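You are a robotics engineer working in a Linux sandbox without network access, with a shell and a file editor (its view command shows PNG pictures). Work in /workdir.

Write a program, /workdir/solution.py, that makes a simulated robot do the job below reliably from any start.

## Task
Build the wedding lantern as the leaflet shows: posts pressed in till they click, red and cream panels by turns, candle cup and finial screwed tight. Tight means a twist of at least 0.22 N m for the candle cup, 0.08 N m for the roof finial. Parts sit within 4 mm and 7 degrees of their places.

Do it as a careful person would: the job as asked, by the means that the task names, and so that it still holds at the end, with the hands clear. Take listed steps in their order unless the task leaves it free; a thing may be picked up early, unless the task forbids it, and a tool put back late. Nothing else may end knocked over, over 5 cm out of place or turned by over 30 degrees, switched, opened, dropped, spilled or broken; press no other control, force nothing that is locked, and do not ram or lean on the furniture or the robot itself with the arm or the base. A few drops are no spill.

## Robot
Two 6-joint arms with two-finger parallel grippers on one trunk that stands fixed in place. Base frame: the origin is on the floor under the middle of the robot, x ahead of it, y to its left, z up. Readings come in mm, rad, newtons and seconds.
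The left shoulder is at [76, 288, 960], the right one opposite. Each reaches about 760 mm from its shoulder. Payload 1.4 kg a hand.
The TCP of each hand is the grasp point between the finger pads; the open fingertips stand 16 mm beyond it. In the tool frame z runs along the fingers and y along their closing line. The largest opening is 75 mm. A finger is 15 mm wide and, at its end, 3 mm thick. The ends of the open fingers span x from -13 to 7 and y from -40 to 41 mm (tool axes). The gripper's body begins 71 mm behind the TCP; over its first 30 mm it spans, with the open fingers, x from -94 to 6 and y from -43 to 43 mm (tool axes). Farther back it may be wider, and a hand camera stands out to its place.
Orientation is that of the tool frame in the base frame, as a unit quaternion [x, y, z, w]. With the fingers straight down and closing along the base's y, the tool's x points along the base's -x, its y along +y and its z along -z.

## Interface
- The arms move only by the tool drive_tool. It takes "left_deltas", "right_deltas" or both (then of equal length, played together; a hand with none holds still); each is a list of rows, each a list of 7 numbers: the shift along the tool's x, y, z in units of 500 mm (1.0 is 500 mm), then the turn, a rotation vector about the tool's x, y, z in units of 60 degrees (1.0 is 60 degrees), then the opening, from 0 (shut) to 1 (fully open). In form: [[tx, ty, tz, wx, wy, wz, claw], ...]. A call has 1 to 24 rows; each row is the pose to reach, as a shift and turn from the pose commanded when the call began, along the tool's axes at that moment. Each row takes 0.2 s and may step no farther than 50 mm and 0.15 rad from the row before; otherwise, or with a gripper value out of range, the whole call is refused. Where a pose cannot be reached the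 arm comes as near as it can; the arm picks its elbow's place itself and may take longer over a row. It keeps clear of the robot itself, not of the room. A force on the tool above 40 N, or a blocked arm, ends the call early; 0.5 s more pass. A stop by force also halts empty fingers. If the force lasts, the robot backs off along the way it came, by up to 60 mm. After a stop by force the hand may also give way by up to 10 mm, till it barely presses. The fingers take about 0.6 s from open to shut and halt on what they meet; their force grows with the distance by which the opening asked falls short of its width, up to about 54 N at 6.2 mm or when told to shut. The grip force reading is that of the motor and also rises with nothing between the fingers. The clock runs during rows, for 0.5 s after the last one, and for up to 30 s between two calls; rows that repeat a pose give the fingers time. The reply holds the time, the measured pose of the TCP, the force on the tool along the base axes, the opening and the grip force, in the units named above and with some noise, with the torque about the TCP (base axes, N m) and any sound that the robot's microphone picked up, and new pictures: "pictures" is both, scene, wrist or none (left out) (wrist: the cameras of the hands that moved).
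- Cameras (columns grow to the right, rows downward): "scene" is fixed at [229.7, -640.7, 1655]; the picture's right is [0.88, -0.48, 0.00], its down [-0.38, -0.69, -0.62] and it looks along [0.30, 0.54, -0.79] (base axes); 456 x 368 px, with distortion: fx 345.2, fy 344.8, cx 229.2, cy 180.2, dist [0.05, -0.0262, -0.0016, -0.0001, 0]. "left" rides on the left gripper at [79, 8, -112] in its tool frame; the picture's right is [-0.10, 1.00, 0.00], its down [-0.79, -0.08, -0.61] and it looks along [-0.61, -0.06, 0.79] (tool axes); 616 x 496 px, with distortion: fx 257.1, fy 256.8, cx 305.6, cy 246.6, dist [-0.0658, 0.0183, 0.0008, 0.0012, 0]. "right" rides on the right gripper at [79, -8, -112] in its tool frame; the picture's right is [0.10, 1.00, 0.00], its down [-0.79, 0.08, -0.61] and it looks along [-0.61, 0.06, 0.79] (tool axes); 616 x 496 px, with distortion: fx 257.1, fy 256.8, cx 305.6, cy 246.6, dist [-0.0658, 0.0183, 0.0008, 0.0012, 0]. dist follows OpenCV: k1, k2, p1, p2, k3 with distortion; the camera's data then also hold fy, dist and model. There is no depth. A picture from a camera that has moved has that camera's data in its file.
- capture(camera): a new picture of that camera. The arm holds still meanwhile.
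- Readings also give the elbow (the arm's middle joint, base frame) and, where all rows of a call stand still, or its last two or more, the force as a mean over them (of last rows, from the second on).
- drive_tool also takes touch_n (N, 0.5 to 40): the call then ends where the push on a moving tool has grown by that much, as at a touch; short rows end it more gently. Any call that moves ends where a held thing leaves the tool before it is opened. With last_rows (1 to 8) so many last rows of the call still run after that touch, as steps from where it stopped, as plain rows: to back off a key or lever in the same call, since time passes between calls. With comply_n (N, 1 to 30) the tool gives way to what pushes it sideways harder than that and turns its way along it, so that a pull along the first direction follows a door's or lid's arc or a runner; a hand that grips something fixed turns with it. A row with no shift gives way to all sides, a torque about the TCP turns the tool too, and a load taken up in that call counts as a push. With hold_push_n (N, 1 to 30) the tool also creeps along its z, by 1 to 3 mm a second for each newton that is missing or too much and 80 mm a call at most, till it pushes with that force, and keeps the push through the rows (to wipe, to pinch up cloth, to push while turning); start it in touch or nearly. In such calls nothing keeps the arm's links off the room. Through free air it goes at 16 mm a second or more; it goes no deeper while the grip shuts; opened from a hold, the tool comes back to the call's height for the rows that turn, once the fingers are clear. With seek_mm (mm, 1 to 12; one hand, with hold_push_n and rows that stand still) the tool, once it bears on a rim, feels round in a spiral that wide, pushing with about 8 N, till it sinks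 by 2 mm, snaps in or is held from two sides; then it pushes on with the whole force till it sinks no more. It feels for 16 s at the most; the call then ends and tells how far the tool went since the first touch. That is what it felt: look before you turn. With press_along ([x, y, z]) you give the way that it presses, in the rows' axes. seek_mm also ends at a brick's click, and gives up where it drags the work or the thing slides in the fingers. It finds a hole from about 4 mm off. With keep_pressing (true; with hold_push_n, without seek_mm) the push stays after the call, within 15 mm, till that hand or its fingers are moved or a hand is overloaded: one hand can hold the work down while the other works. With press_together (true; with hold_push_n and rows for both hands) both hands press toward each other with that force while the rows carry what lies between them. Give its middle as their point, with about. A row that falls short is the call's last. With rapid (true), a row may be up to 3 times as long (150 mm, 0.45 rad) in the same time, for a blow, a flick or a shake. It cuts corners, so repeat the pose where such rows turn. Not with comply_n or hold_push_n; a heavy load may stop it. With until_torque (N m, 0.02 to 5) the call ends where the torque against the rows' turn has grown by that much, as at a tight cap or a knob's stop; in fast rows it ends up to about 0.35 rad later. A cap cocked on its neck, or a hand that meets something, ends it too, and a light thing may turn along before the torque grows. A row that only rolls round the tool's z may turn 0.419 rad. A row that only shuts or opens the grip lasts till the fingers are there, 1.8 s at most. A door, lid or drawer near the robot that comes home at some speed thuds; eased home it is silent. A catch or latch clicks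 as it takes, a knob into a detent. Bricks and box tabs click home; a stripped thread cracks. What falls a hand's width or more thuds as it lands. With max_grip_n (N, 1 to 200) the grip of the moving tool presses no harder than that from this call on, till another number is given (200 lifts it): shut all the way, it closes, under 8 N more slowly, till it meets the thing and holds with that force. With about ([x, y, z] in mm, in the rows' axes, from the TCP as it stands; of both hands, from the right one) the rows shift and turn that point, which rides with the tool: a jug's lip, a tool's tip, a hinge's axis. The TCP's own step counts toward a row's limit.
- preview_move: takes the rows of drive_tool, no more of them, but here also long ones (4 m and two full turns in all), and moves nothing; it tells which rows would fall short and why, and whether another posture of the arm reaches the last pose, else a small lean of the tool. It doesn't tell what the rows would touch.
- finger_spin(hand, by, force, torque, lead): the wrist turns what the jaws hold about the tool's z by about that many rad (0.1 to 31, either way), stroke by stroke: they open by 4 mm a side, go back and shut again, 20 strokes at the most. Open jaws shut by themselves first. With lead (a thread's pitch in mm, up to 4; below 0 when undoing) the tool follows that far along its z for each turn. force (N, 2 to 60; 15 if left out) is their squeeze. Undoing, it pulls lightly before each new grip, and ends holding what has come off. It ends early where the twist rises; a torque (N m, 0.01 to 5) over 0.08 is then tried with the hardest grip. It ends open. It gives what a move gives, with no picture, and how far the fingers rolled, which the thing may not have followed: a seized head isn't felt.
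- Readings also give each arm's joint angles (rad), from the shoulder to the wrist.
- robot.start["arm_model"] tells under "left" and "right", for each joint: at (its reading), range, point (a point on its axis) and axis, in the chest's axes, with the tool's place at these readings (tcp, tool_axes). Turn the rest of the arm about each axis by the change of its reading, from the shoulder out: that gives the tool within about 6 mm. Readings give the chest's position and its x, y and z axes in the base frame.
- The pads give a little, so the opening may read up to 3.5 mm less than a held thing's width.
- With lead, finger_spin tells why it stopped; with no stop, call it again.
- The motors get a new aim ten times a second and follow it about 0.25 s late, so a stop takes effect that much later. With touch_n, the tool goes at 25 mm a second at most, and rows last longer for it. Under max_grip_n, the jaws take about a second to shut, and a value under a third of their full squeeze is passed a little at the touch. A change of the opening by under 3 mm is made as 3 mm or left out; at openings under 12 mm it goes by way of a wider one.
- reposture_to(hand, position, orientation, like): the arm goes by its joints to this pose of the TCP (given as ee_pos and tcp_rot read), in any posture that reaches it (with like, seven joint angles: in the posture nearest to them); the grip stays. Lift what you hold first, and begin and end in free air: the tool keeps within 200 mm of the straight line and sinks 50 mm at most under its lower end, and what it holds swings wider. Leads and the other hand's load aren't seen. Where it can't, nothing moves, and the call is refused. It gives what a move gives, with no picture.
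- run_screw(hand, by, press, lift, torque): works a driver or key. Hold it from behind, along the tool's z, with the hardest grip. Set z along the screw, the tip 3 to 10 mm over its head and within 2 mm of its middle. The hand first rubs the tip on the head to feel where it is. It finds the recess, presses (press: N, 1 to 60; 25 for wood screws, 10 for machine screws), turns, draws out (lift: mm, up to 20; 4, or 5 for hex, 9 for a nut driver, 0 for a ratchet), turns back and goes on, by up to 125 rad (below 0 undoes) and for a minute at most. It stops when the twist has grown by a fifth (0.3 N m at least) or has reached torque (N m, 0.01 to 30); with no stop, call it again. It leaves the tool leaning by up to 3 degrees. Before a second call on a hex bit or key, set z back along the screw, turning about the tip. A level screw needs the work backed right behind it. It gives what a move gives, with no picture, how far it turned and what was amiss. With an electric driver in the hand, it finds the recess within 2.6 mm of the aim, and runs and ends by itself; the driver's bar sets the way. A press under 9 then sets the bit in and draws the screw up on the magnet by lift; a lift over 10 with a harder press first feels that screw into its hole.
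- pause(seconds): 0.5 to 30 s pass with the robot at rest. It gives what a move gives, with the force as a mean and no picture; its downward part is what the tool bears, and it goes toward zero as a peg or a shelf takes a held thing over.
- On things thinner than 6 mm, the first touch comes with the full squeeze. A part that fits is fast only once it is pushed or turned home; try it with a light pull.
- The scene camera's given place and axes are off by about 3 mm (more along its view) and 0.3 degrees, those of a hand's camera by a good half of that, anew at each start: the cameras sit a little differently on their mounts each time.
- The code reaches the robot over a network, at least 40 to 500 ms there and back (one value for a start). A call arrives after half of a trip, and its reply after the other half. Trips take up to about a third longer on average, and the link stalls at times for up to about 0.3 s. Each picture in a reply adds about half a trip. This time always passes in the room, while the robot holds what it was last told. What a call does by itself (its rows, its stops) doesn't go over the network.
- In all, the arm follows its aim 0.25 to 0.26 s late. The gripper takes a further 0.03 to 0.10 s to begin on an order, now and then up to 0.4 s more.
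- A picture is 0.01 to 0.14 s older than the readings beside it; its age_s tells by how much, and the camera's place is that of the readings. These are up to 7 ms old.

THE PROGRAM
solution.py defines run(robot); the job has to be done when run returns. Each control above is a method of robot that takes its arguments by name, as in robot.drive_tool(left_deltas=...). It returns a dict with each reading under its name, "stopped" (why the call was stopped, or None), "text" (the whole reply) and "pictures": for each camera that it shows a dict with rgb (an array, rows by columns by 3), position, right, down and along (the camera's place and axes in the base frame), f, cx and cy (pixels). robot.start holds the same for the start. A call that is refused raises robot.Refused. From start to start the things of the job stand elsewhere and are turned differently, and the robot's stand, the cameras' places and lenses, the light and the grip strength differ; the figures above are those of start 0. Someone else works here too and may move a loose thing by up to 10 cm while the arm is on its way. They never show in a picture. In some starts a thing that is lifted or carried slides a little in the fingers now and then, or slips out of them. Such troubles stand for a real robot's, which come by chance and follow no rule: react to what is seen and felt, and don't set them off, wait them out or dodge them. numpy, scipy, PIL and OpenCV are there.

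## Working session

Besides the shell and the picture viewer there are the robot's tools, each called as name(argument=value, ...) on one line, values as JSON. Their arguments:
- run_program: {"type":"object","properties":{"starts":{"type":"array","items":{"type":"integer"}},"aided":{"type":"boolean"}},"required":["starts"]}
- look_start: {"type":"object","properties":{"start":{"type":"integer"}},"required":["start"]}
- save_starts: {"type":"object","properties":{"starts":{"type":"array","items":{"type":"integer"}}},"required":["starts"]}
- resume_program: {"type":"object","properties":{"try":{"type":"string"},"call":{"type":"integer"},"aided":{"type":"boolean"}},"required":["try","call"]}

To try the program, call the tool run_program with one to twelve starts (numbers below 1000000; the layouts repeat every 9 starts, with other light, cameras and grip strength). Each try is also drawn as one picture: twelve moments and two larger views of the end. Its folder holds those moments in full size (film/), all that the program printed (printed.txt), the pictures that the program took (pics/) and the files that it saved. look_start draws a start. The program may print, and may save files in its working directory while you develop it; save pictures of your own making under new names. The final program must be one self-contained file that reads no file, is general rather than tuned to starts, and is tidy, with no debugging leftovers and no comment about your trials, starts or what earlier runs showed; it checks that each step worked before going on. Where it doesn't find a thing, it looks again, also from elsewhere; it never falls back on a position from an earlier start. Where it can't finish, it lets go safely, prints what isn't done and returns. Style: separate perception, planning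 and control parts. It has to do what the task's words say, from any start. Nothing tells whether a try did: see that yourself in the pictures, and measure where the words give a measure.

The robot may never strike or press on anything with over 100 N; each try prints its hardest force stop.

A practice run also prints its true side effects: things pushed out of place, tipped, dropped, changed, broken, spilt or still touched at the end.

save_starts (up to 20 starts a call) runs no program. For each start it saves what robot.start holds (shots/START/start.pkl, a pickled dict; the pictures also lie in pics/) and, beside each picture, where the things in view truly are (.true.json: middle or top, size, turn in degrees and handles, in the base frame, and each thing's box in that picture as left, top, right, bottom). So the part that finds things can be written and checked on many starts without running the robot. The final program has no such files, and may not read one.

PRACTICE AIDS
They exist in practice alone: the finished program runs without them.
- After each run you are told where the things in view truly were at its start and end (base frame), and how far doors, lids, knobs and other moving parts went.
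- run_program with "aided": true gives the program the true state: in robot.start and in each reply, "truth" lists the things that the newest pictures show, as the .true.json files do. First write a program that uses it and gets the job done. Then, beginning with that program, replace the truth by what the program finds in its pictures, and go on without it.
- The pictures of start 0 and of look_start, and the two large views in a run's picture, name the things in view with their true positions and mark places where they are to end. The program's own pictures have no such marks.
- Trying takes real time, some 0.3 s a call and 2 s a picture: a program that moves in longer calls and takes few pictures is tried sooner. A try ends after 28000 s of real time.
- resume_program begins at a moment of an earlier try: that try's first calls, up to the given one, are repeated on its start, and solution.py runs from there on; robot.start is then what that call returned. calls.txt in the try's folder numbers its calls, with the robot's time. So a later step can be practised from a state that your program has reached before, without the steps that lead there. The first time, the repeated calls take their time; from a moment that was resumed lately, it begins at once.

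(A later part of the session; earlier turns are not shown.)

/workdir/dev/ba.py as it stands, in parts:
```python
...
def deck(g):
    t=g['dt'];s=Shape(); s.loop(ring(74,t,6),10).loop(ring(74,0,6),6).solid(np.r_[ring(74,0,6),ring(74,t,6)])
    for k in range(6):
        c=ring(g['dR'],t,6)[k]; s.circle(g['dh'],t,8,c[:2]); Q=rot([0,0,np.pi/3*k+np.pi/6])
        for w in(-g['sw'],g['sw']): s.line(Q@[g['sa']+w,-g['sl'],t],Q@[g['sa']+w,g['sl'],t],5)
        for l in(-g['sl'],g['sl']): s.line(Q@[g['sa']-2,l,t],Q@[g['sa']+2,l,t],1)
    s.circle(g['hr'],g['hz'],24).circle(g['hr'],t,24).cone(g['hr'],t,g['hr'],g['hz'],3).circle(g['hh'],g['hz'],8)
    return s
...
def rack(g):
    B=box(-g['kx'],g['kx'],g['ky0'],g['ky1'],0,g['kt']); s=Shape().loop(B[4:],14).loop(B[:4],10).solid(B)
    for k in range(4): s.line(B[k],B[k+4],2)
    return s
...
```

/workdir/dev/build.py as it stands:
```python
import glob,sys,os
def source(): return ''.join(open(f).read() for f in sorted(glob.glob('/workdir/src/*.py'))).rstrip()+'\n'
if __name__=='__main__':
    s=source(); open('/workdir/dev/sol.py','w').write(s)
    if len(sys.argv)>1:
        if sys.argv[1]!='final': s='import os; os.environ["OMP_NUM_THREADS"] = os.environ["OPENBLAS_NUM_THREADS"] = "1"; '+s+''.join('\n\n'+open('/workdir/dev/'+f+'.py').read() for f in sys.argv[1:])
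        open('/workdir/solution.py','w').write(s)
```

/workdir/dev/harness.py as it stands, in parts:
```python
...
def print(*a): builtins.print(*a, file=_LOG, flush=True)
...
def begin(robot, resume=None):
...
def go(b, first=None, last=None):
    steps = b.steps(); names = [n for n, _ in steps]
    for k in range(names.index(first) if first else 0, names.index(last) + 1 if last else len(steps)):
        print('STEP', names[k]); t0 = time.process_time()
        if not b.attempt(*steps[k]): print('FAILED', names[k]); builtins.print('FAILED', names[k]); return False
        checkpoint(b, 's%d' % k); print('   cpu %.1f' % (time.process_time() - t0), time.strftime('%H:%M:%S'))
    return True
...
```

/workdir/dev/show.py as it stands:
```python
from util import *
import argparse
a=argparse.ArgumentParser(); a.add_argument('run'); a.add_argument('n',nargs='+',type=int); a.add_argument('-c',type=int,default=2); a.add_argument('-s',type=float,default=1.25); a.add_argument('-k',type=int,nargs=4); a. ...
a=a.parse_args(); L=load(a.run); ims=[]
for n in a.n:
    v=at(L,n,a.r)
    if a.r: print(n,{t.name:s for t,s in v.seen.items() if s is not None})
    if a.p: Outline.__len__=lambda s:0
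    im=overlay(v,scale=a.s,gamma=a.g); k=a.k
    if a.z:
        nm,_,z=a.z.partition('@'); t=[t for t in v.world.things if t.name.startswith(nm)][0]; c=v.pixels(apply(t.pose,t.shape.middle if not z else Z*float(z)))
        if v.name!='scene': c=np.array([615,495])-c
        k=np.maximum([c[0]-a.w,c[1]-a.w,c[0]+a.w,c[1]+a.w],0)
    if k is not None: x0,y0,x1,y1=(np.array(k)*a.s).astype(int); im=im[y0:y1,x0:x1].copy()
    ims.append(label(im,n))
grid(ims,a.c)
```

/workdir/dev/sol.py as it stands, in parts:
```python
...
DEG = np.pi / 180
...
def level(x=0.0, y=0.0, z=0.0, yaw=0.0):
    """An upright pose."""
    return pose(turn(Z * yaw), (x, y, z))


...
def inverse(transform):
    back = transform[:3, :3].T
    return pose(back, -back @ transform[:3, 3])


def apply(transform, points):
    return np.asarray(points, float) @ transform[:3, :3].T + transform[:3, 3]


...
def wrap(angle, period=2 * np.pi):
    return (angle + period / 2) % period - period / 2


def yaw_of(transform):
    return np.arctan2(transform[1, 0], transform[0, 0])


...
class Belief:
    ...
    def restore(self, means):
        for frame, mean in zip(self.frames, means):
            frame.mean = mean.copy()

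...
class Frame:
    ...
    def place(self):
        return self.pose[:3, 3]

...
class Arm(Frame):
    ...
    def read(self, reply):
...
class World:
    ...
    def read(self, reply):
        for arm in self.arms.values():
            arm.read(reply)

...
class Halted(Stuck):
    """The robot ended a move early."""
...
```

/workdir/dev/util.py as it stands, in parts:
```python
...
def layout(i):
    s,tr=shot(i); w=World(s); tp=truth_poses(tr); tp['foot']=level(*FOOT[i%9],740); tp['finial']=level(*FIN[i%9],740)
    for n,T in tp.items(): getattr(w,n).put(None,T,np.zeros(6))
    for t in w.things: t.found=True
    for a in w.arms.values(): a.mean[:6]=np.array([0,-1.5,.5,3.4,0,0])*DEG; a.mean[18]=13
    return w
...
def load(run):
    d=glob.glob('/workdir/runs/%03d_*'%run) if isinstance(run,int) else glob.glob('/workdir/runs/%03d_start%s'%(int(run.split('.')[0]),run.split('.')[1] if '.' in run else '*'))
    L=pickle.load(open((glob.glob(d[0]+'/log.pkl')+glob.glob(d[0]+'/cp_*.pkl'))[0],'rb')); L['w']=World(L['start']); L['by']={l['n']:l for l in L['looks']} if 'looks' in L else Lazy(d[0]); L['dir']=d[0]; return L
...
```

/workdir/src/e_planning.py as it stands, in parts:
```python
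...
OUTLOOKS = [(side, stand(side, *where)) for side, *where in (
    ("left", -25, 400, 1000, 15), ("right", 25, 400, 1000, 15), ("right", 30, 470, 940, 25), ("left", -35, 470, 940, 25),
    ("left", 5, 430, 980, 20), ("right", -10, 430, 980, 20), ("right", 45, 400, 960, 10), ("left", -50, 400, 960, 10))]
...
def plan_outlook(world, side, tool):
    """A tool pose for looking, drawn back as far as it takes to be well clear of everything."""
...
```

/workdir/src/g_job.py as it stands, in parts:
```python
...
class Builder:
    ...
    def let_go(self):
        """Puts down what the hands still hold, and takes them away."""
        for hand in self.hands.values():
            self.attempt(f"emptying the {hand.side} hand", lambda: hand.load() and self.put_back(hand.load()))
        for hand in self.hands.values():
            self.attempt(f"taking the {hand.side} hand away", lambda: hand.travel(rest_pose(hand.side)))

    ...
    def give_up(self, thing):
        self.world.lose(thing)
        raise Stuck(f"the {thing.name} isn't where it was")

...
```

View /workdir/view/a.png

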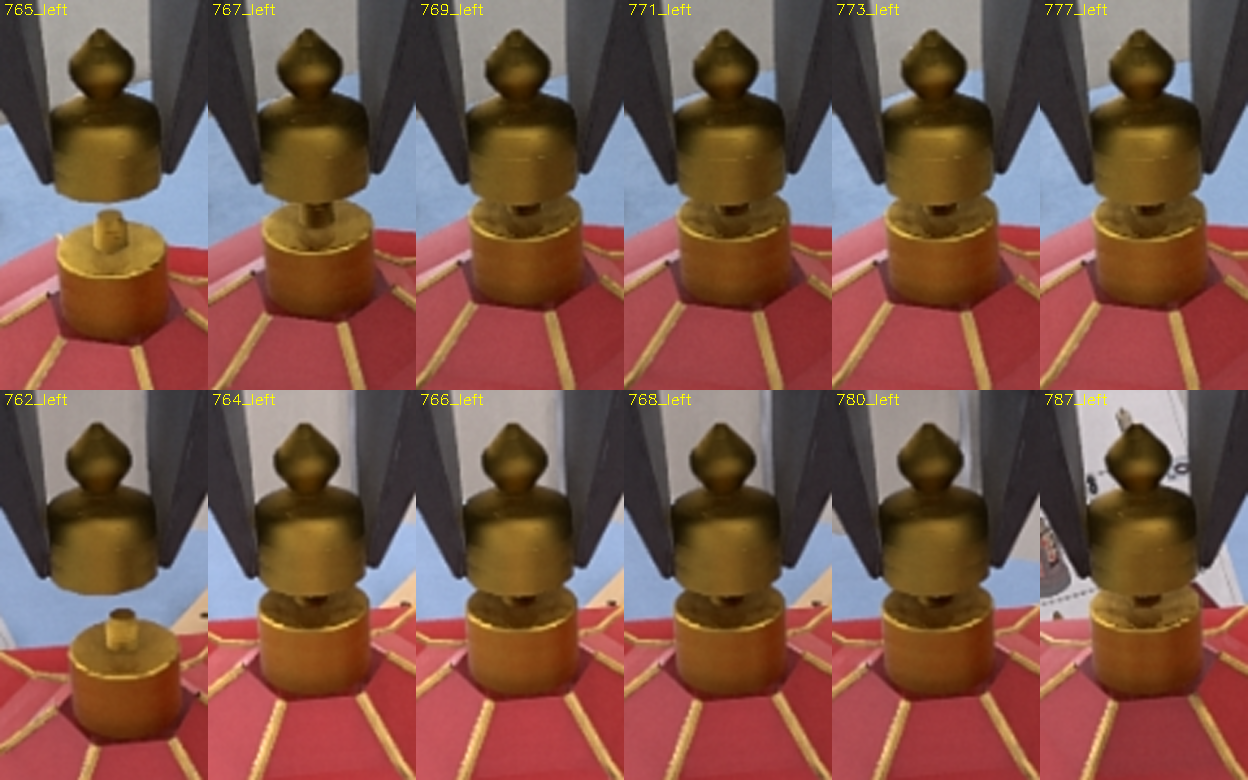

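```bash
cd /workdir/dev; cat > z.py <<'EOF'
def script(robot):
    b = begin(robot); w = b.world
    rng = np.random.default_rng(int(np.asarray(robot.start['pictures']['scene']['rgb']).sum()) % 100000)
    def inject(owner, name, p, fault):
        f = getattr(owner, name)
        def g(*a, **k):
            if b.failures < 3 and rng.random() < p:
                print('   INJECT', name, '#%d' % REC.n, _sys._getframe(1).f_code.co_name, _sys._getframe(2).f_code.co_name, _sys._getframe(3).f_code.co_name); return fault(f, *a, **k)
            return f(*a, **k)
        setattr(owner, name, g)
    def halt(f, h, aims, openings=None, **k):
        if len(aims) < 2: return f(h, aims, openings, **k)
        f(h, aims[:rng.integers(1, len(aims) + 1)], openings, **k)
        h.aim, h.trim, h.aim_is_sure = h.aim, np.eye(4), False
        raise Halted('injected halt')
    inject(Builder, 'look', 0.02, lambda f, *a: (f(*a), set())[1])
    inject(Builder, 'check', 0.06, lambda f, s, h, t: (f(s, h, t), s.give_up(t if rng.random() < 0.5 else t.root)))
    inject(Builder, 'release', 0.08, lambda f, s, h, t, *a: (f(s, h, t, *a), 'snap' in h.said or s.give_up(t)))
    inject(Hand, 'drive', 0.012, halt)
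    b.ATTEMPTS = 12
    go(b)
    b.ATTEMPTS = 6; print('STEP end')
    b.let_go()
EOF
export OMP_NUM_THREADS=1; python3 build.py; python3 mock2.py 2 2>&1 | tail -4 | cut -c1-200; python3 - <<'EOF'
from util import *
for i in (2,5):
    w=layout(i)
    print([np.round(plan_outlook(w,s,t)[:3,3]-t[:3,3]).tolist() for s,t in OUTLOOKS])
EOF
python3 build.py harness z
```

```text
2    ! post 1: the place of the post 1 is out of reach [('post 1', -14)]
  t 1424 calls 806 pics 209 cpu 33 least 0.06 21/9 47/62 276/50 39/55 63/56 19/63 48/29 33/34 35/40 32/52 37/51 40/56 49/31 49/51 58/50 49/73 54/38 59/59 43/66 42/55 327/53
[[0.0, 0.0, 0.0], [0.0, 0.0, 0.0], [0.0, 0.0, 0.0], [0.0, 0.0, 0.0], [0.0, 0.0, 0.0], [0.0, 0.0, 0.0], [0.0, 0.0, 0.0], [0.0, 0.0, 0.0]]Traceback (most recent call last):
  File "<stdin>", line 4, in <module>
  File "/workdir/dev/sol.py", line 1599, in plan_outlook
    raise Stuck("there is no room to look")
sol.Stuck: there is no room to look
```

run_program(starts=[65,71,72,75,76,77,78,79,80,81,82,83], aided=true)

```text
start 65: the program ran to its end; ended at 1675 s after 992 calls; force stops 0; side effects: none; picture: runs/032_start65/film.png
truly, at the start (base frame, mm): lantern deck middle [486.0, 120.0, 756.0], turned -97.0 degrees; battery candle middle [584.0, 36.0, 768.0], turned -113.0 degrees; wedding panel middle [440.0, -194.0, 803.0], turned -91.0 degrees; blossom panel middle [439.0, -356.0, 803.0], turned -91.0 degrees; wedding panel middle [440.0, -248.0, 803.0], turned -91.0 degrees; blossom panel middle [438.0, -410.0, 803.0], turned -91.0 degrees; wedding panel middle [439.0, -302.0, 803.0], turned -91.0 degrees; blossom panel middle [438.0, -464.0, 803.0], turned -91.0 degrees; lantern crown middle [529.0, 313.0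, 748.0], turned -109.0 degrees; lantern roof middle [686.0, 192.0, 772.0], turned -99.0 degrees; candle cup middle [424.0, 10.0, 754.0], turned -104.0 degrees; lantern post middle [511.0, -194.0, 818.0], turned -91.0 degrees; lantern post middle [511.0, -248.0, 818.0], turned -91.0 degrees; lantern post middle [510.0, -302.0, 818.0], turned -91.0 degrees; lantern post middle [510.0, -356.0, 818.0], turned -91.0 degrees; lantern post middle [509.0, -410.0, 818.0], turned -91.0 degrees
truly, at the end (base frame, mm): lantern deck middle [442.0, -56.0, 786.0], turned -148.0 degrees; wedding panel middle [489.0, -54.0, 833.0], turned 2.0 degrees; blossom panel middle [469.0, -98.0, 833.0], turned -57.0 degrees; wedding panel middle [420.0, -98.0, 833.0], turned -118.0 degrees; blossom panel middle [466.0, -11.0, 833.0], turned -117.0 degrees; blossom panel middle [392.0, -58.0, 833.0], turned 2.0 degrees; lantern crown middle [442.0, -56.0, 901.0], turned -148.0 degrees; lantern roof middle [442.0, -56.0, 933.0], turned -151.0 degrees; candle cup middle [442.0, -56.0, 817.0], turned -135.0 degrees; lantern post middle [494.0, -83.0, 841.0], turned -67.0 degrees; lantern post middle [445.0, -114.0, 841.0], turned -57.0 degrees; lantern post middle [391.0, -29.0, 841.0], turned -38.0 degrees; lantern post middle [393.0, -87.0, 841.0], turned -48.0 degrees; roof finial middle [442.0, -56.0, 974.0], turned -94.0 degrees; panel rack middle [467.0, -329.0, 753.0], turned -91.0 degrees; lantern foot middle [442.0, -56.0, 776.0], turned -99.0 degrees

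start 71: the program ran to its end; ended at 1695 s after 999 calls; force stops 0; side effects: none; picture: runs/032_start71/film.png
truly, at the start (base frame, mm): lantern deck middle [491.0, 201.0, 756.0], turned -94.0 degrees; battery candle middle [461.0, -7.0, 768.0], turned -109.0 degrees; wedding panel middle [502.0, -159.0, 803.0], turned -93.0 degrees; blossom panel middle [492.0, -321.0, 803.0], turned -93.0 degrees; wedding panel middle [498.0, -213.0, 803.0], turned -93.0 degrees; blossom panel middle [489.0, -375.0, 803.0], turned -93.0 degrees; wedding panel middle [495.0, -267.0, 803.0], turned -93.0 degrees; blossom panel middle [485.0, -429.0, 803.0], turned -93.0 degrees; lantern crown middle [529.0, 404.0, 748.0], turned -90.0 degrees; lantern roof middle [742.0, 285.0, 772.0], turned -64.0 degrees; candle cup middle [476.0, 74.0, 754.0], turned -81.0 degrees; lantern post middle [572.0, -163.0, 818.0], turned -93.0 degrees; lantern post middle [569.0, -217.0, 818.0], turned -93.0 degrees; lantern post middle [566.0, -271.0, 818.0], turned -93.0 degrees; lantern post middle [563.0, -325.0, 818.0], turned -93.0 degrees; lantern post middle [560.0, -379.0, 818.0], turned -93.0 degrees
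truly, at the end (base frame, mm): lantern deck middle [458.0, -37.0, 786.0], turned -89.0 degrees; wedding panel middle [511.0, -37.0, 833.0], turned 1.0 degrees; blossom panel middle [482.0, -78.0, 833.0], turned -59.0 degrees; wedding panel middle [433.0, -81.0, 833.0], turned -119.0 degrees; blossom panel middle [411.0, -38.0, 833.0], turned 1.0 degrees; lantern crown middle [459.0, -37.0, 901.0], turned -150.0 degrees; lantern roof middle [459.0, -37.0, 933.0], turned -92.0 degrees; lantern post middle [509.0, -66.0, 841.0], turned -69.0 degrees; lantern post middle [408.0, -9.0, 841.0], turned -49.0 degrees; lantern post middle [459.0, -95.0, 841.0], turned -49.0 degrees; lantern post middle [408.0, -67.0, 841.0], turned -49.0 degrees; roof finial middle [459.0, -37.0, 974.0], turned -55.0 degrees; panel rack middle [521.0, -296.0, 753.0], turned -93.0 degrees; lantern foot middle [459.0, -38.0, 776.0], turned -93.0 degrees

start 72: the program ran to its end; ended at 1665 s after 1023 calls; force stops 0; side effects: none; picture: runs/032_start72/film.png
truly, at the start (base frame, mm): lantern deck middle [533.0, 154.0, 756.0], turned -98.0 degrees; battery candle middle [460.0, -56.0, 768.0], turned -119.0 degrees; wedding panel middle [477.0, -225.0, 803.0], turned -90.0 degrees; blossom panel middle [476.0, -387.0, 803.0], turned -90.0 degrees; wedding panel middle [477.0, -279.0, 803.0], turned -90.0 degrees; blossom panel middle [476.0, -441.0, 803.0], turned -90.0 degrees; wedding panel middle [476.0, -333.0, 803.0], turned -90.0 degrees; blossom panel middle [475.0, -495.0, 803.0], turned -90.0 degrees; lantern crown middle [661.0, 361.0, 748.0], turned -98.0 degrees; lantern roof middle [696.0, 180.0, 772.0], turned -96.0 degrees; candle cup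 middle [493.0, 36.0, 754.0], turned -108.0 degrees; lantern post middle [548.0, -226.0, 818.0], turned -90.0 degrees; lantern post middle [548.0, -280.0, 818.0], turned -90.0 degrees; lantern post middle [547.0, -334.0, 818.0], turned -90.0 degrees; lantern post middle [547.0, -388.0, 818.0], turned -90.0 degrees; lantern post middle [547.0, -442.0, 818.0], turned -90.0 degrees
truly, at the end (base frame, mm): lantern deck middle [497.0, -90.0, 786.0], turned -98.0 degrees; wedding panel middle [544.0, -97.0, 833.0], turned -8.0 degrees; blossom panel middle [518.0, -140.0, 833.0], turned -68.0 degrees; wedding panel middle [466.0, -130.0, 833.0], turned -128.0 degrees; blossom panel middle [527.0, -51.0, 833.0], turned -128.0 degrees; wedding panel middle [479.0, -47.0, 833.0], turned -68.0 degrees; blossom panel middle [444.0, -84.0, 833.0], turned -8.0 degrees; lantern crown middle [497.0, -90.0, 901.0], turned -159.0 degrees; lantern roof middle [497.0, -90.0, 933.0], turned -101.0 degrees; lantern post middle [551.0, -68.0, 841.0], turned -58.0 degrees; lantern post middle [505.0, -33.0, 841.0], turned -57.0 degrees; lantern post middle [543.0, -126.0, 841.0], turned -68.0 degrees; lantern post middle [451.0, -55.0, 841.0], turned -47.0 degrees; lantern post middle [489.0, -148.0, 841.0], turned -49.0 degrees; lantern post middle [443.0, -112.0, 841.0], turned -48.0 degrees; roof finial middle [497.0, -90.0, 974.0], turned -69.0 degrees

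start 75: the program ran to its end; ended at 1589 s after 928 calls; force stops 0; side effects: none; picture: runs/032_start75/film.png
truly, at the start (base frame, mm): lantern deck middle [499.0, 119.0, 756.0], turned -108.0 degrees; battery candle middle [461.0, -57.0, 768.0], turned -100.0 degrees; wedding panel middle [548.0, -308.0, 803.0], turned -122.0 degrees; blossom panel middle [463.0, -446.0, 803.0], turned -122.0 degrees; wedding panel middle [520.0, -354.0, 803.0], turned -122.0 degrees; blossom panel middle [434.0, -492.0, 803.0], turned -122.0 degrees; wedding panel middle [491.0, -400.0, 803.0], turned -122.0 degrees; blossom panel middle [406.0, -538.0, 803.0], turned -122.0 degrees; lantern crown middle [535.0, 305.0, 748.0], turned -93.0 degrees; lantern roof middle [685.0, 157.0, 772.0], turned -100.0 degrees; candle cup middle [465.0, -1.0, 754.0], turned -86.0 degrees; lantern post middle [608.0, -346.0, 818.0], turned -122.0 degrees; lantern post middle [580.0, -391.0, 818.0], turned -122.0 degrees; lantern post middle [552.0, -437.0, 818.0], turned -122.0 degrees; lantern post middle [523.0, -483.0, 818.0], turned -122.0 degrees; lantern post middle [495.0, -529.0, 818.0], turned -122.0 degrees
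truly, at the end (base frame, mm): lantern deck middle [498.0, -104.0, 786.0], turned -160.0 degrees; wedding panel middle [544.0, -111.0, 833.0], turned -10.0 degrees; blossom panel middle [514.0, -148.0, 833.0], turned -70.0 degrees; wedding panel middle [466.0, -142.0, 833.0], turned -129.0 degrees; wedding panel middle [480.0, -53.0, 833.0], turned -70.0 degrees; blossom panel middle [445.0, -95.0, 833.0], turned -10.0 degrees; lantern crown middle [498.0, -104.0, 901.0], turned -161.0 degrees; lantern roof middle [498.0, -104.0, 933.0], turned -163.0 degrees; lantern post middle [508.0, -47.0, 841.0], turned -80.0 degrees; lantern post middle [542.0, -141.0, 841.0], turned -90.0 degrees; lantern post middle [453.0, -67.0, 841.0], turned -70.0 degrees; lantern post middle [488.0, -161.0, 841.0], turned -79.0 degrees; lantern post middle [443.0, -124.0, 841.0], turned -59.0 degrees; roof finial middle [498.0, -104.0, 974.0], turned -63.0 degrees; panel rack middle [501.0, -438.0, 753.0], turned -122.0 degrees; lantern foot middle [498.0, -104.0, 776.0], turned -106.0 degrees

start 76: the program ran to its end; ended at 1722 s after 914 calls; force stops 0; side effects: none; picture: runs/032_start76/film.png
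truly, at the start (base frame, mm): lantern deck middle [506.0, 119.0, 756.0], turned -87.0 degrees; battery candle middle [453.0, -72.0, 768.0], turned -114.0 degrees; wedding panel middle [482.0, -224.0, 803.0], turned -111.0 degrees; blossom panel middle [424.0, -375.0, 803.0], turned -111.0 degrees; wedding panel middle [462.0, -275.0, 803.0], turned -111.0 degrees; blossom panel middle [404.0, -426.0, 803.0], turned -111.0 degrees; wedding panel middle [443.0, -325.0, 803.0], turned -111.0 degrees; blossom panel middle [385.0, -476.0, 803.0], turned -111.0 degrees; lantern crown middle [546.0, 323.0, 748.0], turned -112.0 degrees; lantern roof middle [722.0, 147.0, 772.0], turned -76.0 degrees; candle cup middle [461.0, -2.0, 754.0], turned -83.0 degrees; lantern post middle [548.0, -250.0, 818.0], turned -111.0 degrees; lantern post middle [529.0, -300.0, 818.0], turned -111.0 degrees; lantern post middle [509.0, -350.0, 818.0], turned -111.0 degrees; lantern post middle [490.0, -401.0, 818.0], turned -111.0 degrees; lantern post middle [471.0, -451.0, 818.0], turned -111.0 degrees
truly, at the end (base frame, mm): lantern deck middle [459.0, -55.0, 786.0], turned -90.0 degrees; wedding panel middle [513.0, -54.0, 833.0], turned 0.0 degrees; blossom panel middle [483.0, -95.0, 833.0], turned -60.0 degrees; wedding panel middle [434.0, -98.0, 833.0], turned -119.0 degrees; blossom panel middle [484.0, -11.0, 833.0], turned -119.0 degrees; wedding panel middle [436.0, -14.0, 833.0], turned -60.0 degrees; blossom panel middle [406.0, -55.0, 833.0], turned 0.0 degrees; lantern crown middle [459.0, -55.0, 901.0], turned -151.0 degrees; lantern roof middle [459.0, -55.0, 933.0], turned -93.0 degrees; lantern post middle [509.0, -26.0, 841.0], turned -60.0 degrees; lantern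 post middle [459.0, 3.0, 841.0], turned -79.0 degrees; lantern post middle [510.0, -84.0, 841.0], turned -80.0 degrees; lantern post middle [409.0, -26.0, 841.0], turned -60.0 degrees; lantern post middle [460.0, -113.0, 841.0], turned -70.0 degrees; lantern post middle [409.0, -84.0, 841.0], turned -49.0 degrees; roof finial middle [459.0, -55.0, 974.0], turned -84.0 degrees

start 77: the program ran to its end; ended at 1480 s after 908 calls; force stops 0; side effects: none; picture: runs/032_start77/film.png
truly, at the start (base frame, mm): lantern deck middle [565.0, 73.0, 756.0], turned -109.0 degrees; battery candle middle [462.0, -116.0, 768.0], turned -118.0 degrees; wedding panel middle [441.0, -232.0, 803.0], turned -101.0 degrees; blossom panel middle [410.0, -391.0, 803.0], turned -101.0 degrees; wedding panel middle [431.0, -285.0, 803.0], turned -101.0 degrees; blossom panel middle [400.0, -444.0, 803.0], turned -101.0 degrees; wedding panel middle [420.0, -338.0, 803.0], turned -101.0 degrees; blossom panel middle [389.0, -497.0, 803.0], turned -101.0 degrees; lantern crown middle [635.0, 277.0, 748.0], turned -89.0 degrees; lantern roof middle [792.0, 138.0, 772.0], turned -109.0 degrees; candle cup middle [513.0, -51.0, 754.0], turned -86.0 degrees; lantern post middle [511.0, -245.0, 818.0], turned -101.0 degrees; lantern post middle [500.0, -298.0, 818.0], turned -101.0 degrees; lantern post middle [490.0, -351.0, 818.0], turned -101.0 degrees; lantern post middle [480.0, -404.0, 818.0], turned -101.0 degrees; lantern post middle [469.0, -457.0, 818.0], turned -101.0 degrees
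truly, at the end (base frame, mm): lantern deck middle [492.0, -111.0, 786.0], turned -159.0 degrees; blossom panel middle [510.0, -158.0, 833.0], turned -69.0 degrees; wedding panel middle [459.0, -153.0, 833.0], turned -129.0 degrees; blossom panel middle [443.0, -103.0, 833.0], turned -9.0 degrees; lantern crown middle [492.0, -111.0, 901.0], turned -160.0 degrees; lantern roof middle [492.0, -111.0, 933.0], turned -162.0 degrees; candle cup middle [493.0, -111.0, 817.0], turned -122.0 degrees; lantern post middle [537.0, -148.0, 841.0], turned -79.0 degrees; lantern post middle [447.0, -75.0, 841.0], turned -49.0 degrees; lantern post middle [483.0, -169.0, 841.0], turned -69.0 degrees; lantern post middle [438.0, -132.0, 841.0], turned -49.0 degrees; roof finial middle [492.0, -111.0, 974.0], turned -81.0 degrees; panel rack middle [443.0, -370.0, 753.0], turned -101.0 degrees; lantern foot middle [493.0, -111.0, 776.0], turned -107.0 degrees

start 78: the program ran to its end; ended at 1675 s after 1006 calls; force stops 0; side effects: none; picture: runs/032_start78/film.png
truly, at the start (base frame, mm): lantern deck middle [530.0, 160.0, 756.0], turned -100.0 degrees; battery candle middle [463.0, -132.0, 768.0], turned -93.0 degrees; wedding panel middle [467.0, -233.0, 803.0], turned -100.0 degrees; blossom panel middle [439.0, -393.0, 803.0], turned -100.0 degrees; wedding panel middle [457.0, -287.0, 803.0], turned -100.0 degrees; blossom panel middle [430.0, -446.0, 803.0], turned -100.0 degrees; wedding panel middle [448.0, -340.0, 803.0], turned -100.0 degrees; blossom panel middle [420.0, -499.0, 803.0], turned -100.0 degrees; lantern crown middle [551.0, 350.0, 748.0], turned -101.0 degrees; lantern roof middle [714.0, 213.0, 772.0], turned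 -92.0 degrees; candle cup middle [491.0, 22.0, 754.0], turned -110.0 degrees; lantern post middle [537.0, -246.0, 818.0], turned -100.0 degrees; lantern post middle [527.0, -299.0, 818.0], turned -100.0 degrees; lantern post middle [518.0, -352.0, 818.0], turned -100.0 degrees; lantern post middle [509.0, -405.0, 818.0], turned -100.0 degrees; lantern post middle [500.0, -459.0, 818.0], turned -100.0 degrees
truly, at the end (base frame, mm): lantern deck middle [476.0, -96.0, 786.0], turned -95.0 degrees; wedding panel middle [526.0, -101.0, 833.0], turned -5.0 degrees; blossom panel middle [497.0, -140.0, 833.0], turned -65.0 degrees; wedding panel middle [449.0, -135.0, 833.0], turned -125.0 degrees; blossom panel middle [505.0, -57.0, 833.0], turned -125.0 degrees; wedding panel middle [456.0, -51.0, 833.0], turned -65.0 degrees; blossom panel middle [427.0, -92.0, 833.0], turned -5.0 degrees; lantern crown middle [477.0, -96.0, 901.0], turned -156.0 degrees; lantern roof middle [477.0, -96.0, 933.0], turned -158.0 degrees; candle cup middle [477.0, -97.0, 817.0], turned -140.0 degrees; lantern post middle [529.0, -72.0, 841.0], turned -65.0 degrees; lantern post middle [482.0, -39.0, 841.0], turned -65.0 degrees; lantern post middle [524.0, -130.0, 841.0], turned -75.0 degrees; lantern post middle [429.0, -63.0, 841.0], turned -55.0 degrees; lantern post middle [471.0, -154.0, 841.0], turned -55.0 degrees; lantern post middle [424.0, -121.0, 841.0], turned -46.0 degrees

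start 79: the program ran to its end; ended at 1666 s after 979 calls; force stops 0; side effects: none; picture: runs/032_start79/film.png
truly, at the start (base frame, mm): lantern deck middle [505.0, 165.0, 756.0], turned -95.0 degrees; battery candle middle [466.0, -32.0, 768.0], turned -92.0 degrees; wedding panel middle [530.0, -177.0, 803.0], turned -116.0 degrees; blossom panel middle [459.0, -322.0, 803.0], turned -116.0 degrees; wedding panel middle [506.0, -225.0, 803.0], turned -116.0 degrees; blossom panel middle [436.0, -371.0, 803.0], turned -116.0 degrees; wedding panel middle [483.0, -274.0, 803.0], turned -116.0 degrees; blossom panel middle [412.0, -420.0, 803.0], turned -116.0 degrees; lantern crown middle [513.0, 353.0, 748.0], turned -99.0 degrees; lantern roof middle [685.0, 207.0, 772.0], turned -94.0 degrees; candle cup middle [464.0, 31.0, 754.0], turned -70.0 degrees; lantern post middle [594.0, -208.0, 818.0], turned -116.0 degrees; lantern post middle [570.0, -256.0, 818.0], turned -116.0 degrees; lantern post middle [547.0, -305.0, 818.0], turned -116.0 degrees; lantern post middle [523.0, -353.0, 818.0], turned -116.0 degrees; lantern post middle [500.0, -402.0, 818.0], turned -116.0 degrees
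truly, at the end (base frame, mm): lantern deck middle [464.0, -43.0, 786.0], turned -86.0 degrees; wedding panel middle [514.0, -39.0, 833.0], turned 5.0 degrees; blossom panel middle [494.0, -87.0, 833.0], turned -56.0 degrees; wedding panel middle [442.0, -88.0, 833.0], turned -116.0 degrees; blossom panel middle [486.0, 6.0, 833.0], turned -116.0 degrees; blossom panel middle [417.0, -47.0, 833.0], turned 4.0 degrees; lantern crown middle [464.0, -43.0, 901.0], turned -87.0 degrees; lantern roof middle [464.0, -43.0, 933.0], turned -149.0 degrees; candle cup middle [464.0, -43.0, 817.0], turned -126.0 degrees; lantern post middle [511.0, -10.0, 841.0], turned -76.0 degrees; lantern post middle [516.0, -68.0, 841.0], turned -95.0 degrees; lantern post middle [468.0, -101.0, 841.0], turned -85.0 degrees; lantern post middle [411.0, -18.0, 841.0], turned -65.0 degrees; lantern post middle [416.0, -75.0, 841.0], turned -66.0 degrees; panel rack middle [496.0, -310.0, 753.0], turned -116.0 degrees; lantern foot middle [464.0, -43.0, 776.0], turned -95.0 degrees

start 80: the program ran to its end; ended at 1874 s after 814 calls; force stops 0; side effects: none; picture: runs/032_start80/film.png
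truly, at the start (base frame, mm): lantern deck middle [491.0, 201.0, 756.0], turned -94.0 degrees; battery candle middle [461.0, -7.0, 768.0], turned -109.0 degrees; wedding panel middle [502.0, -159.0, 803.0], turned -93.0 degrees; blossom panel middle [492.0, -321.0, 803.0], turned -93.0 degrees; wedding panel middle [498.0, -213.0, 803.0], turned -93.0 degrees; blossom panel middle [489.0, -375.0, 803.0], turned -93.0 degrees; wedding panel middle [495.0, -267.0, 803.0], turned -93.0 degrees; blossom panel middle [485.0, -429.0, 803.0], turned -93.0 degrees; lantern crown middle [529.0, 404.0, 748.0], turned -90.0 degrees; lantern roof middle [742.0, 285.0, 772.0], turned -64.0 degrees; candle cup middle [476.0, 74.0, 754.0], turned -81.0 degrees; lantern post middle [572.0, -163.0, 818.0], turned -93.0 degrees; lantern post middle [569.0, -217.0, 818.0], turned -93.0 degrees; lantern post middle [566.0, -271.0, 818.0], turned -93.0 degrees; lantern post middle [563.0, -325.0, 818.0], turned -93.0 degrees; lantern post middle [560.0, -379.0, 818.0], turned -93.0 degrees
truly, at the end (base frame, mm): lantern deck middle [459.0, -40.0, 786.0], turned -90.0 degrees; wedding panel middle [510.0, -40.0, 833.0], turned 1.0 degrees; blossom panel middle [485.0, -84.0, 833.0], turned -60.0 degrees; wedding panel middle [434.0, -84.0, 833.0], turned -119.0 degrees; blossom panel middle [409.0, -41.0, 833.0], turned 0.0 degrees; lantern crown middle [459.0, -40.0, 901.0], turned 149.0 degrees; lantern roof middle [459.0, -40.0, 933.0], turned -93.0 degrees; lantern post middle [459.0, 18.0, 841.0], turned -60.0 degrees; lantern post middle [510.0, -69.0, 841.0], turned -70.0 degrees; lantern post middle [409.0, -12.0, 841.0], turned -50.0 degrees; lantern post middle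 [460.0, -98.0, 841.0], turned -60.0 degrees; lantern post middle [409.0, -70.0, 841.0], turned -49.0 degrees; roof finial middle [459.0, -40.0, 974.0], turned -56.0 degrees; panel rack middle [521.0, -296.0, 753.0], turned -93.0 degrees; lantern foot middle [460.0, -40.0, 776.0], turned -94.0 degrees

start 81: the program ran to its end; ended at 1423 s after 917 calls; force stops 0; side effects: none; picture: runs/032_start81/film.png
truly, at the start (base frame, mm): lantern deck middle [533.0, 154.0, 756.0], turned -98.0 degrees; battery candle middle [460.0, -56.0, 768.0], turned -119.0 degrees; wedding panel middle [477.0, -225.0, 803.0], turned -90.0 degrees; blossom panel middle [476.0, -387.0, 803.0], turned -90.0 degrees; wedding panel middle [477.0, -279.0, 803.0], turned -90.0 degrees; blossom panel middle [476.0, -441.0, 803.0], turned -90.0 degrees; wedding panel middle [476.0, -333.0, 803.0], turned -90.0 degrees; blossom panel middle [475.0, -495.0, 803.0], turned -90.0 degrees; lantern crown middle [661.0, 361.0, 748.0], turned -98.0 degrees; lantern roof middle [696.0, 180.0, 772.0], turned -96.0 degrees; candle cup middle [493.0, 36.0, 754.0], turned -108.0 degrees; lantern post middle [548.0, -226.0, 818.0], turned -90.0 degrees; lantern post middle [548.0, -280.0, 818.0], turned -90.0 degrees; lantern post middle [547.0, -334.0, 818.0], turned -90.0 degrees; lantern post middle [547.0, -388.0, 818.0], turned -90.0 degrees; lantern post middle [547.0, -442.0, 818.0], turned -90.0 degrees
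truly, at the end (base frame, mm): lantern deck middle [491.0, -83.0, 786.0], turned -93.0 degrees; battery candle middle [492.0, -83.0, 846.0], turned -134.0 degrees; wedding panel middle [541.0, -86.0, 833.0], turned -3.0 degrees; blossom panel middle [478.0, -225.0, 803.0], turned -91.0 degrees; wedding panel middle [463.0, -125.0, 833.0], turned -123.0 degrees; blossom panel middle [476.0, -441.0, 803.0], turned -90.0 degrees; wedding panel middle [467.0, -36.0, 833.0], turned -63.0 degrees; blossom panel middle [475.0, -495.0, 803.0], turned -90.0 degrees; lantern crown middle [661.0, 361.0, 748.0], turned -98.0 degrees; lantern roof middle [696.0, 180.0, 772.0], turned -96.0 degrees; candle cup middle [491.0, -83.0, 817.0], turned -137.0 degrees; lantern post middle [542.0, -57.0, 841.0], turned -53.0 degrees; lantern post middle [494.0, -25.0, 841.0], turned -53.0 degrees; lantern post middle [539.0, -115.0, 841.0], turned -73.0 degrees; lantern post middle [442.0, -52.0, 841.0], turned -42.0 degrees; lantern post middle [488.0, -141.0, 841.0], turned -52.0 degrees
FAILED cream panel 1

start 82: the program ran to its end; ended at 1618 s after 696 calls; force stops 3, the hardest at 45 N; side effects: lant post is still touched; picture: runs/032_start82/film.png
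truly, at the start (base frame, mm): lantern deck middle [561.0, 153.0, 756.0], turned -98.0 degrees; battery candle middle [491.0, -55.0, 768.0], turned -98.0 degrees; wedding panel middle [497.0, -194.0, 803.0], turned -103.0 degrees; blossom panel middle [461.0, -351.0, 803.0], turned -103.0 degrees; wedding panel middle [485.0, -246.0, 803.0], turned -103.0 degrees; blossom panel middle [449.0, -404.0, 803.0], turned -103.0 degrees; wedding panel middle [473.0, -299.0, 803.0], turned -103.0 degrees; blossom panel middle [436.0, -457.0, 803.0], turned -103.0 degrees; lantern crown middle [623.0, 361.0, 748.0], turned -122.0 degrees; lantern roof middle [719.0, 133.0, 772.0], turned -97.0 degrees; candle cup middle [482.0, 8.0, 754.0], turned -101.0 degrees; lantern post middle [567.0, -210.0, 818.0], turned -103.0 degrees; lantern post middle [554.0, -262.0, 818.0], turned -103.0 degrees; lantern post middle [542.0, -315.0, 818.0], turned -103.0 degrees; lantern post middle [530.0, -367.0, 818.0], turned -103.0 degrees; lantern post middle [518.0, -420.0, 818.0], turned -103.0 degrees
truly, at the end (base frame, mm): lantern deck middle [469.0, -269.0, 786.0], turned -65.0 degrees; battery candle middle [482.0, -270.0, 851.0], turned -91.0 degrees; wedding panel middle [629.0, -242.0, 803.0], turned -119.0 degrees; blossom panel middle [550.0, -383.0, 803.0], turned -119.0 degrees; wedding panel middle [602.0, -289.0, 803.0], turned -119.0 degrees; blossom panel middle [527.0, -435.0, 806.0], turned -119.0 degrees; wedding panel middle [575.0, -338.0, 803.0], turned -119.0 degrees; blossom panel middle [498.0, -478.0, 803.0], turned -119.0 degrees; lantern crown middle [623.0, 361.0, 748.0], turned -122.0 degrees; lantern roof middle [719.0, 133.0, 772.0], turned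 -97.0 degrees; candle cup middle [470.0, -269.0, 817.0], turned -96.0 degrees; lantern post middle [503.0, -222.0, 841.0], turned -64.0 degrees; lantern post middle [445.0, -216.0, 841.0], turned -45.0 degrees; lantern post middle [390.0, -359.0, 960.0], turned -135.0 degrees; lantern post middle [612.0, -418.0, 818.0], turned -119.0 degrees; lantern post middle [586.0, -465.0, 818.0], turned -124.0 degrees
FAILED post 3

start 83: the program ran to its end; ended at 1818 s after 914 calls; force stops 0; side effects: none; picture: runs/032_start83/film.png
truly, at the start (base frame, mm): lantern deck middle [486.0, 120.0, 756.0], turned -97.0 degrees; battery candle middle [584.0, 36.0, 768.0], turned -113.0 degrees; wedding panel middle [440.0, -194.0, 803.0], turned -91.0 degrees; blossom panel middle [439.0, -356.0, 803.0], turned -91.0 degrees; wedding panel middle [440.0, -248.0, 803.0], turned -91.0 degrees; blossom panel middle [438.0, -410.0, 803.0], turned -91.0 degrees; wedding panel middle [439.0, -302.0, 803.0], turned -91.0 degrees; blossom panel middle [438.0, -464.0, 803.0], turned -91.0 degrees; lantern crown middle [529.0, 313.0, 748.0], turned -109.0 degrees; lantern roof middle [686.0, 192.0, 772.0], turned -99.0 degrees; candle cup middle [424.0, 10.0, 754.0], turned -104.0 degrees; lantern post middle [511.0, -194.0, 818.0], turned -91.0 degrees; lantern post middle [511.0, -248.0, 818.0], turned -91.0 degrees; lantern post middle [510.0, -302.0, 818.0], turned -91.0 degrees; lantern post middle [510.0, -356.0, 818.0], turned -91.0 degrees; lantern post middle [509.0, -410.0, 818.0], turned -91.0 degrees
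truly, at the end (base frame, mm): lantern deck middle [449.0, -61.0, 786.0], turned -154.0 degrees; blossom panel middle [471.0, -104.0, 833.0], turned -64.0 degrees; wedding panel middle [421.0, -102.0, 833.0], turned -124.0 degrees; wedding panel middle [425.0, -13.0, 833.0], turned -64.0 degrees; blossom panel middle [399.0, -57.0, 833.0], turned -4.0 degrees; lantern crown middle [449.0, -61.0, 901.0], turned 145.0 degrees; lantern roof middle [449.0, -61.0, 933.0], turned -157.0 degrees; lantern post middle [501.0, -35.0, 841.0], turned -54.0 degrees; lantern post middle [453.0, -3.0, 841.0], turned -54.0 degrees; lantern post middle [497.0, -93.0, 841.0], turned -74.0 degrees; lantern post middle [401.0, -28.0, 841.0], turned -43.0 degrees; lantern post middle [445.0, -118.0, 841.0], turned -54.0 degrees; lantern post middle [397.0, -86.0, 841.0], turned -44.0 degrees; roof finial middle [449.0, -61.0, 974.0], turned -120.0 degrees; panel rack middle [467.0, -329.0, 753.0], turned -91.0 degrees; lantern foot middle [448.0, -61.0, 776.0], turned -97.0 degrees
```

```bash
cd /workdir; grep -c INJECT runs/032_*/log.txt | tr '\n' ' ' | sed 's/runs.032_start//g;s/.log.txt//g'; echo; awk '/^STEP post 3/{p=1} /^STEP end/{p=0} p' runs/032_start82/log.txt | grep -v "look #\|miss [0-9]" | head -12 | cut -c1-170; echo; awk '/^STEP cream panel 1/{p=1} /^STEP end/{p=0} p' runs/032_start81/log.txt | grep -v "look #\|miss [0-9]\|width" | head -24 | cut -c1-120
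```

```text
65:12 71:15 72:19 75:21 76:14 77:10 78:18 79:13 80:13 81:15 82:11 83:16 
STEP post 3
   width 11.8 #399
     held True [41.0 0.1 96.2 | 123.7 -103.8 -27.6] 11.8
     offset [0.7 2.5 7.2 | 1.6 0.2 -39.9] [0.9 0.4 0.8]
   #411 drive_tool None ['heard: snap']
   INJECT drive #413 slide release g
post 3: injected halt
   INJECT drive #420 set_opening g pick
   width 11.8 #421
     held True [30.9 -0.9 98.5 | 81.2 -141.5 -14.2] 11.5
post 3: the foot isn't where it was
   width 11.5 #432

STEP cream panel 1
     held True [33.9 0.5 104.9 | 115.1 -117.8 -19.9] 4.1
     offset [-0.5 0.8 12.7 | 0.2 0.0 -0.2] [3.3 0.5 8.8]
cream panel 1: the cream panel 1 doesn't go in
     held True [34.0 0.6 104.3 | 114.7 -118.0 -19.9] 4.1
     offset [0.3 0.0 12.3 | 0.1 0.0 -0.2] [ 2.4  1.1 10.2]
cream panel 1: the cream panel 1 doesn't go in
     held True [34.1 0.6 104.3 | 114.4 -118.1 -20.1] 4.1
   INJECT drive #603 view _v views
cream panel 1: the foot isn't where it was
   confirmed foot None [476.3 -85.0 740.1 | -0.0 -0.1 -0.5]
     held True [34.3 0.6 103.8 | 114.4 -118.3 -19.9] 4.1
     offset [0.6 0.9 12.7 | 0.7 -0.3 -0.2] [ 1.6 -0.1 11.8]
cream panel 1: the cream panel 1 doesn't go in
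     held True [34.3 0.6 103.6 | 114.5 -118.3 -19.8] 4.1
     offset [0.2 0.2 11.6 | 0.1 -0.1 0.2] [0.6 0.2 9.9]
cream panel 1: the cream panel 1 doesn't go in
     held True [34.2 0.6 103.9 | 114.5 -118.3 -19.8] 4.1
     offset [0.1 0.7 12.2 | 0.2 -0.2 -0.3] [ 1.4  1.3 10. ]
cream panel 1: the cream panel 1 doesn't go in
     held True [34.1 0.6 104.3 | 114.5 -118.4 -19.8] 4.1
     offset [-0.3 0.5 12.2 | 0.3 0.1 -0.3] [2.1 0.6 8.7]
cream panel 1: the cream panel 1 doesn't go in
     held True [34.1 0.6 104.3 | 114.5 -118.4 -19.7] 4.1
```

```bash
cd /workdir/dev; export OMP_NUM_THREADS=1; awk '/^STEP cream panel 1/{p=1} /^STEP end/{p=0} p' ../runs/032_start81/log.txt | grep -B3 "offset" | cut -c1-150 | sed -n '1,4p;11,14p'; awk '/^STEP cream panel 1/{p=1} /^STEP end/{p=0} p' ../runs/032_start81/log.txt | grep -B2 "offset" | grep -o "#[0-9]* right\|offset.*" | paste - - ; python3 - <<'EOF'
from util import *
L=load('032.81')
import re
txt=open(L['dir']+'/log.txt').read(); txt=txt[txt.index('STEP cream panel 1'):txt.index('STEP end')]
ns=[int(n) for n in re.findall(r'#(\d+) right[^\n]*\n[^\n]*\n +offset',txt)]
for n in ns:
    tr=L['calls'][n-1][2]['truth']+L['calls'][n][2]['truth']
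    d=[t for t in tr if t['name']=='lantern deck'][0]; p=[t for t in tr if t['name']=='blossom panel' and t['centre'][2]>830]
    D=level(*d['centre'][:2],0,(d['yaw']+30)*DEG)@level(50.23)
    if p: print(n,d['centre'],d['yaw'],apply(inverse(D),p[0]['centre']).round(1),p[0]['yaw'],p[0]['tilt'])
EOF
```

```text
     miss 0.45 [-0.2 -0.6 -1.4 | -0.1 0.0 -0.2] slack -0.00
  look #570 right deck True n60 a0.52 d[-0. -0.  0.] cream panel 1 None n8 a0.88 d[ 0.  0. -0.] seen 9 missed ['red panel 3', 'rack'] 0.5s
  look #571 left deck True n47 a0.70 d[ 0. -0.  0.] cream panel 1 True n75 a0.77 d[ 0.3 -0.   0.4] seen 10 missed ['red panel 2', 'red panel 3'] 0.5s
     offset [-0.5 0.8 12.7 | 0.2 0.0 -0.2] [3.3 0.5 8.8]
     miss 0.26 [0.1 -0.2 -0.7 | -0.2 -0.2 -0.2] slack -0.01
  look #632 right deck True n60 a0.32 d[ 0.  0. -0.] cream panel 1 None n9 a0.44 d[ 0.  0. -0.] seen 8 missed ['red panel 2', 'red panel 3', 'rack'] 0
  look #633 left deck True n44 a0.68 d[-0.  -0.1  0. ] cream panel 1 True n75 a0.72 d[ 0.9  0.3 -0.7] seen 10 missed ['red panel 2', 'red panel 3'] 0.
     offset [0.6 0.9 12.7 | 0.7 -0.3 -0.2] [ 1.6 -0.1 11.8]
#570 right	offset [-0.5 0.8 12.7 | 0.2 0.0 -0.2] [3.3 0.5 8.8]
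#591 right	offset [0.3 0.0 12.3 | 0.1 0.0 -0.2] [ 2.4  1.1 10.2]
#632 right	offset [0.6 0.9 12.7 | 0.7 -0.3 -0.2] [ 1.6 -0.1 11.8]
#655 right	offset [0.2 0.2 11.6 | 0.1 -0.1 0.2] [0.6 0.2 9.9]
#679 right	offset [0.1 0.7 12.2 | 0.2 -0.2 -0.3] [ 1.4  1.3 10. ]
#700 right	offset [-0.3 0.5 12.2 | 0.3 0.1 -0.3] [2.1 0.6 8.7]
#724 right	offset [0.3 0.3 10.9 | 0.3 -0.2 -0.1] [ 2.2  0.9 10.3]
#750 right	offset [0.3 -0.1 11.3 | -0.1 -0.2 -0.2] [-3.5 -0.4  4.7]
#753 right	offset [0.9 0.4 10.7 | 0.1 -0.3 -0.3] [ 1.1  0.  13. ]
#780 right	offset [0.1 0.5 11.4 | 0.1 0.1 -0.1] [2.5 0.4 8.5]
#783 right	offset [0.5 0.9 10.9 | 0.4 0.0 -0.1] [ 1.1  1.1 12. ]
#807 right	offset [0.9 0.3 10.6 | 0.2 0.1 0.3] [ 2.  -0.4  6.4]
#810 right	offset [1.5 0.1 10.4 | 0.1 -0.1 0.3] [ 1.9  0.7 10.8]
#837 right	offset [0.0 1.5 11.4 | 0.8 -0.0 0.1] [2.5 1.2 5.3]
#840 right	offset [0.3 1.8 10.4 | 0.9 -0.1 0.1] [ 1.3  0.5 10.2]
570 [491.0, -83.0, 786.0] -93.0 [  1.7   0.5 846. ] -65.0 0
591 [491.0, -83.0, 786.0] -93.0 [  1.2  -0.4 846. ] -65.0 0
632 [491.0, -83.0, 786.0] -93.0 [  2.1   1.4 846. ] -65.0 0
655 [491.0, -83.0, 786.0] -93.0 [  1.2   1.8 846. ] -65.0 0
679 [491.0, -83.0, 786.0] -93.0 [  0.8   1.  846. ] -65.0 0
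700 [491.0, -83.0, 786.0] -93.0 [  1.2  -0.4 846. ] -65.0 0
724 [491.0, -83.0, 786.0] -93.0 [  3.4  -0.4 846. ] -65.0 0
750 [491.0, -83.0, 786.0] -93.0 [  2.1   1.4 846. ] -65.0 1
753 [491.0, -83.0, 786.0] -93.0 [  2.1   1.4 846. ] -65.0 0
780 [491.0, -83.0, 786.0] -93.0 [ -0.1   1.4 846. ] -65.0 0
783 [491.0, -83.0, 786.0] -93.0 [ -0.1   1.4 846. ] -65.0 0
807 [491.0, -83.0, 786.0] -93.0 [  0.3   0.1 844. ] -64.0 0
810 [491.0, -83.0, 786.0] -93.0 [  0.3   0.1 844. ] -64.0 0
837 [491.0, -83.0, 786.0] -93.0 [ -0.1  -0.8 844. ] -64.0 0
840 [491.0, -83.0, 786.0] -93.0 [ -0.1  -0.8 844. ] -64.0 0
```

```bash
cd /workdir/dev; export OMP_NUM_THREADS=1; python3 show.py 032.81 570 571 -s 1.4; python3 - <<'EOF'
from util import *
L=load('032.81'); w=L['w']; last=None
for n in L['by']:
    if n<200 or n>640: continue
    l=L['by'][n]
    if 'after' not in l: continue
    restore(w,l['snap']); w.belief.restore(l['after'])
    d=[t for t in l['truth'] or [] if t['name']=='lantern deck']
    if d:
        e=np.r_[w.deck.place[:2]-d[0]['centre'][:2], wrap(yaw_of(w.deck.pose)/DEG-d[0]['yaw'],60), wrap(yaw_of(w.rack.pose)/DEG+90,60)]
        if last is None or np.abs((e-last)*[1,1,2,2]).max()>2: print(n,l['name'],e.round(1),l.get('first')); last=e
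EOF
```

```text
201 right [-11.   -3.1  -0.   -0.7] ['candle cup', 'candle']
236 right [-12.4  -0.9  -0.6  -0.7] ['foot', 'deck', 'candle cup', 'candle']
419 left [-14.4  -2.   -0.3  -0.7] ['deck', 'red panel 1']
```

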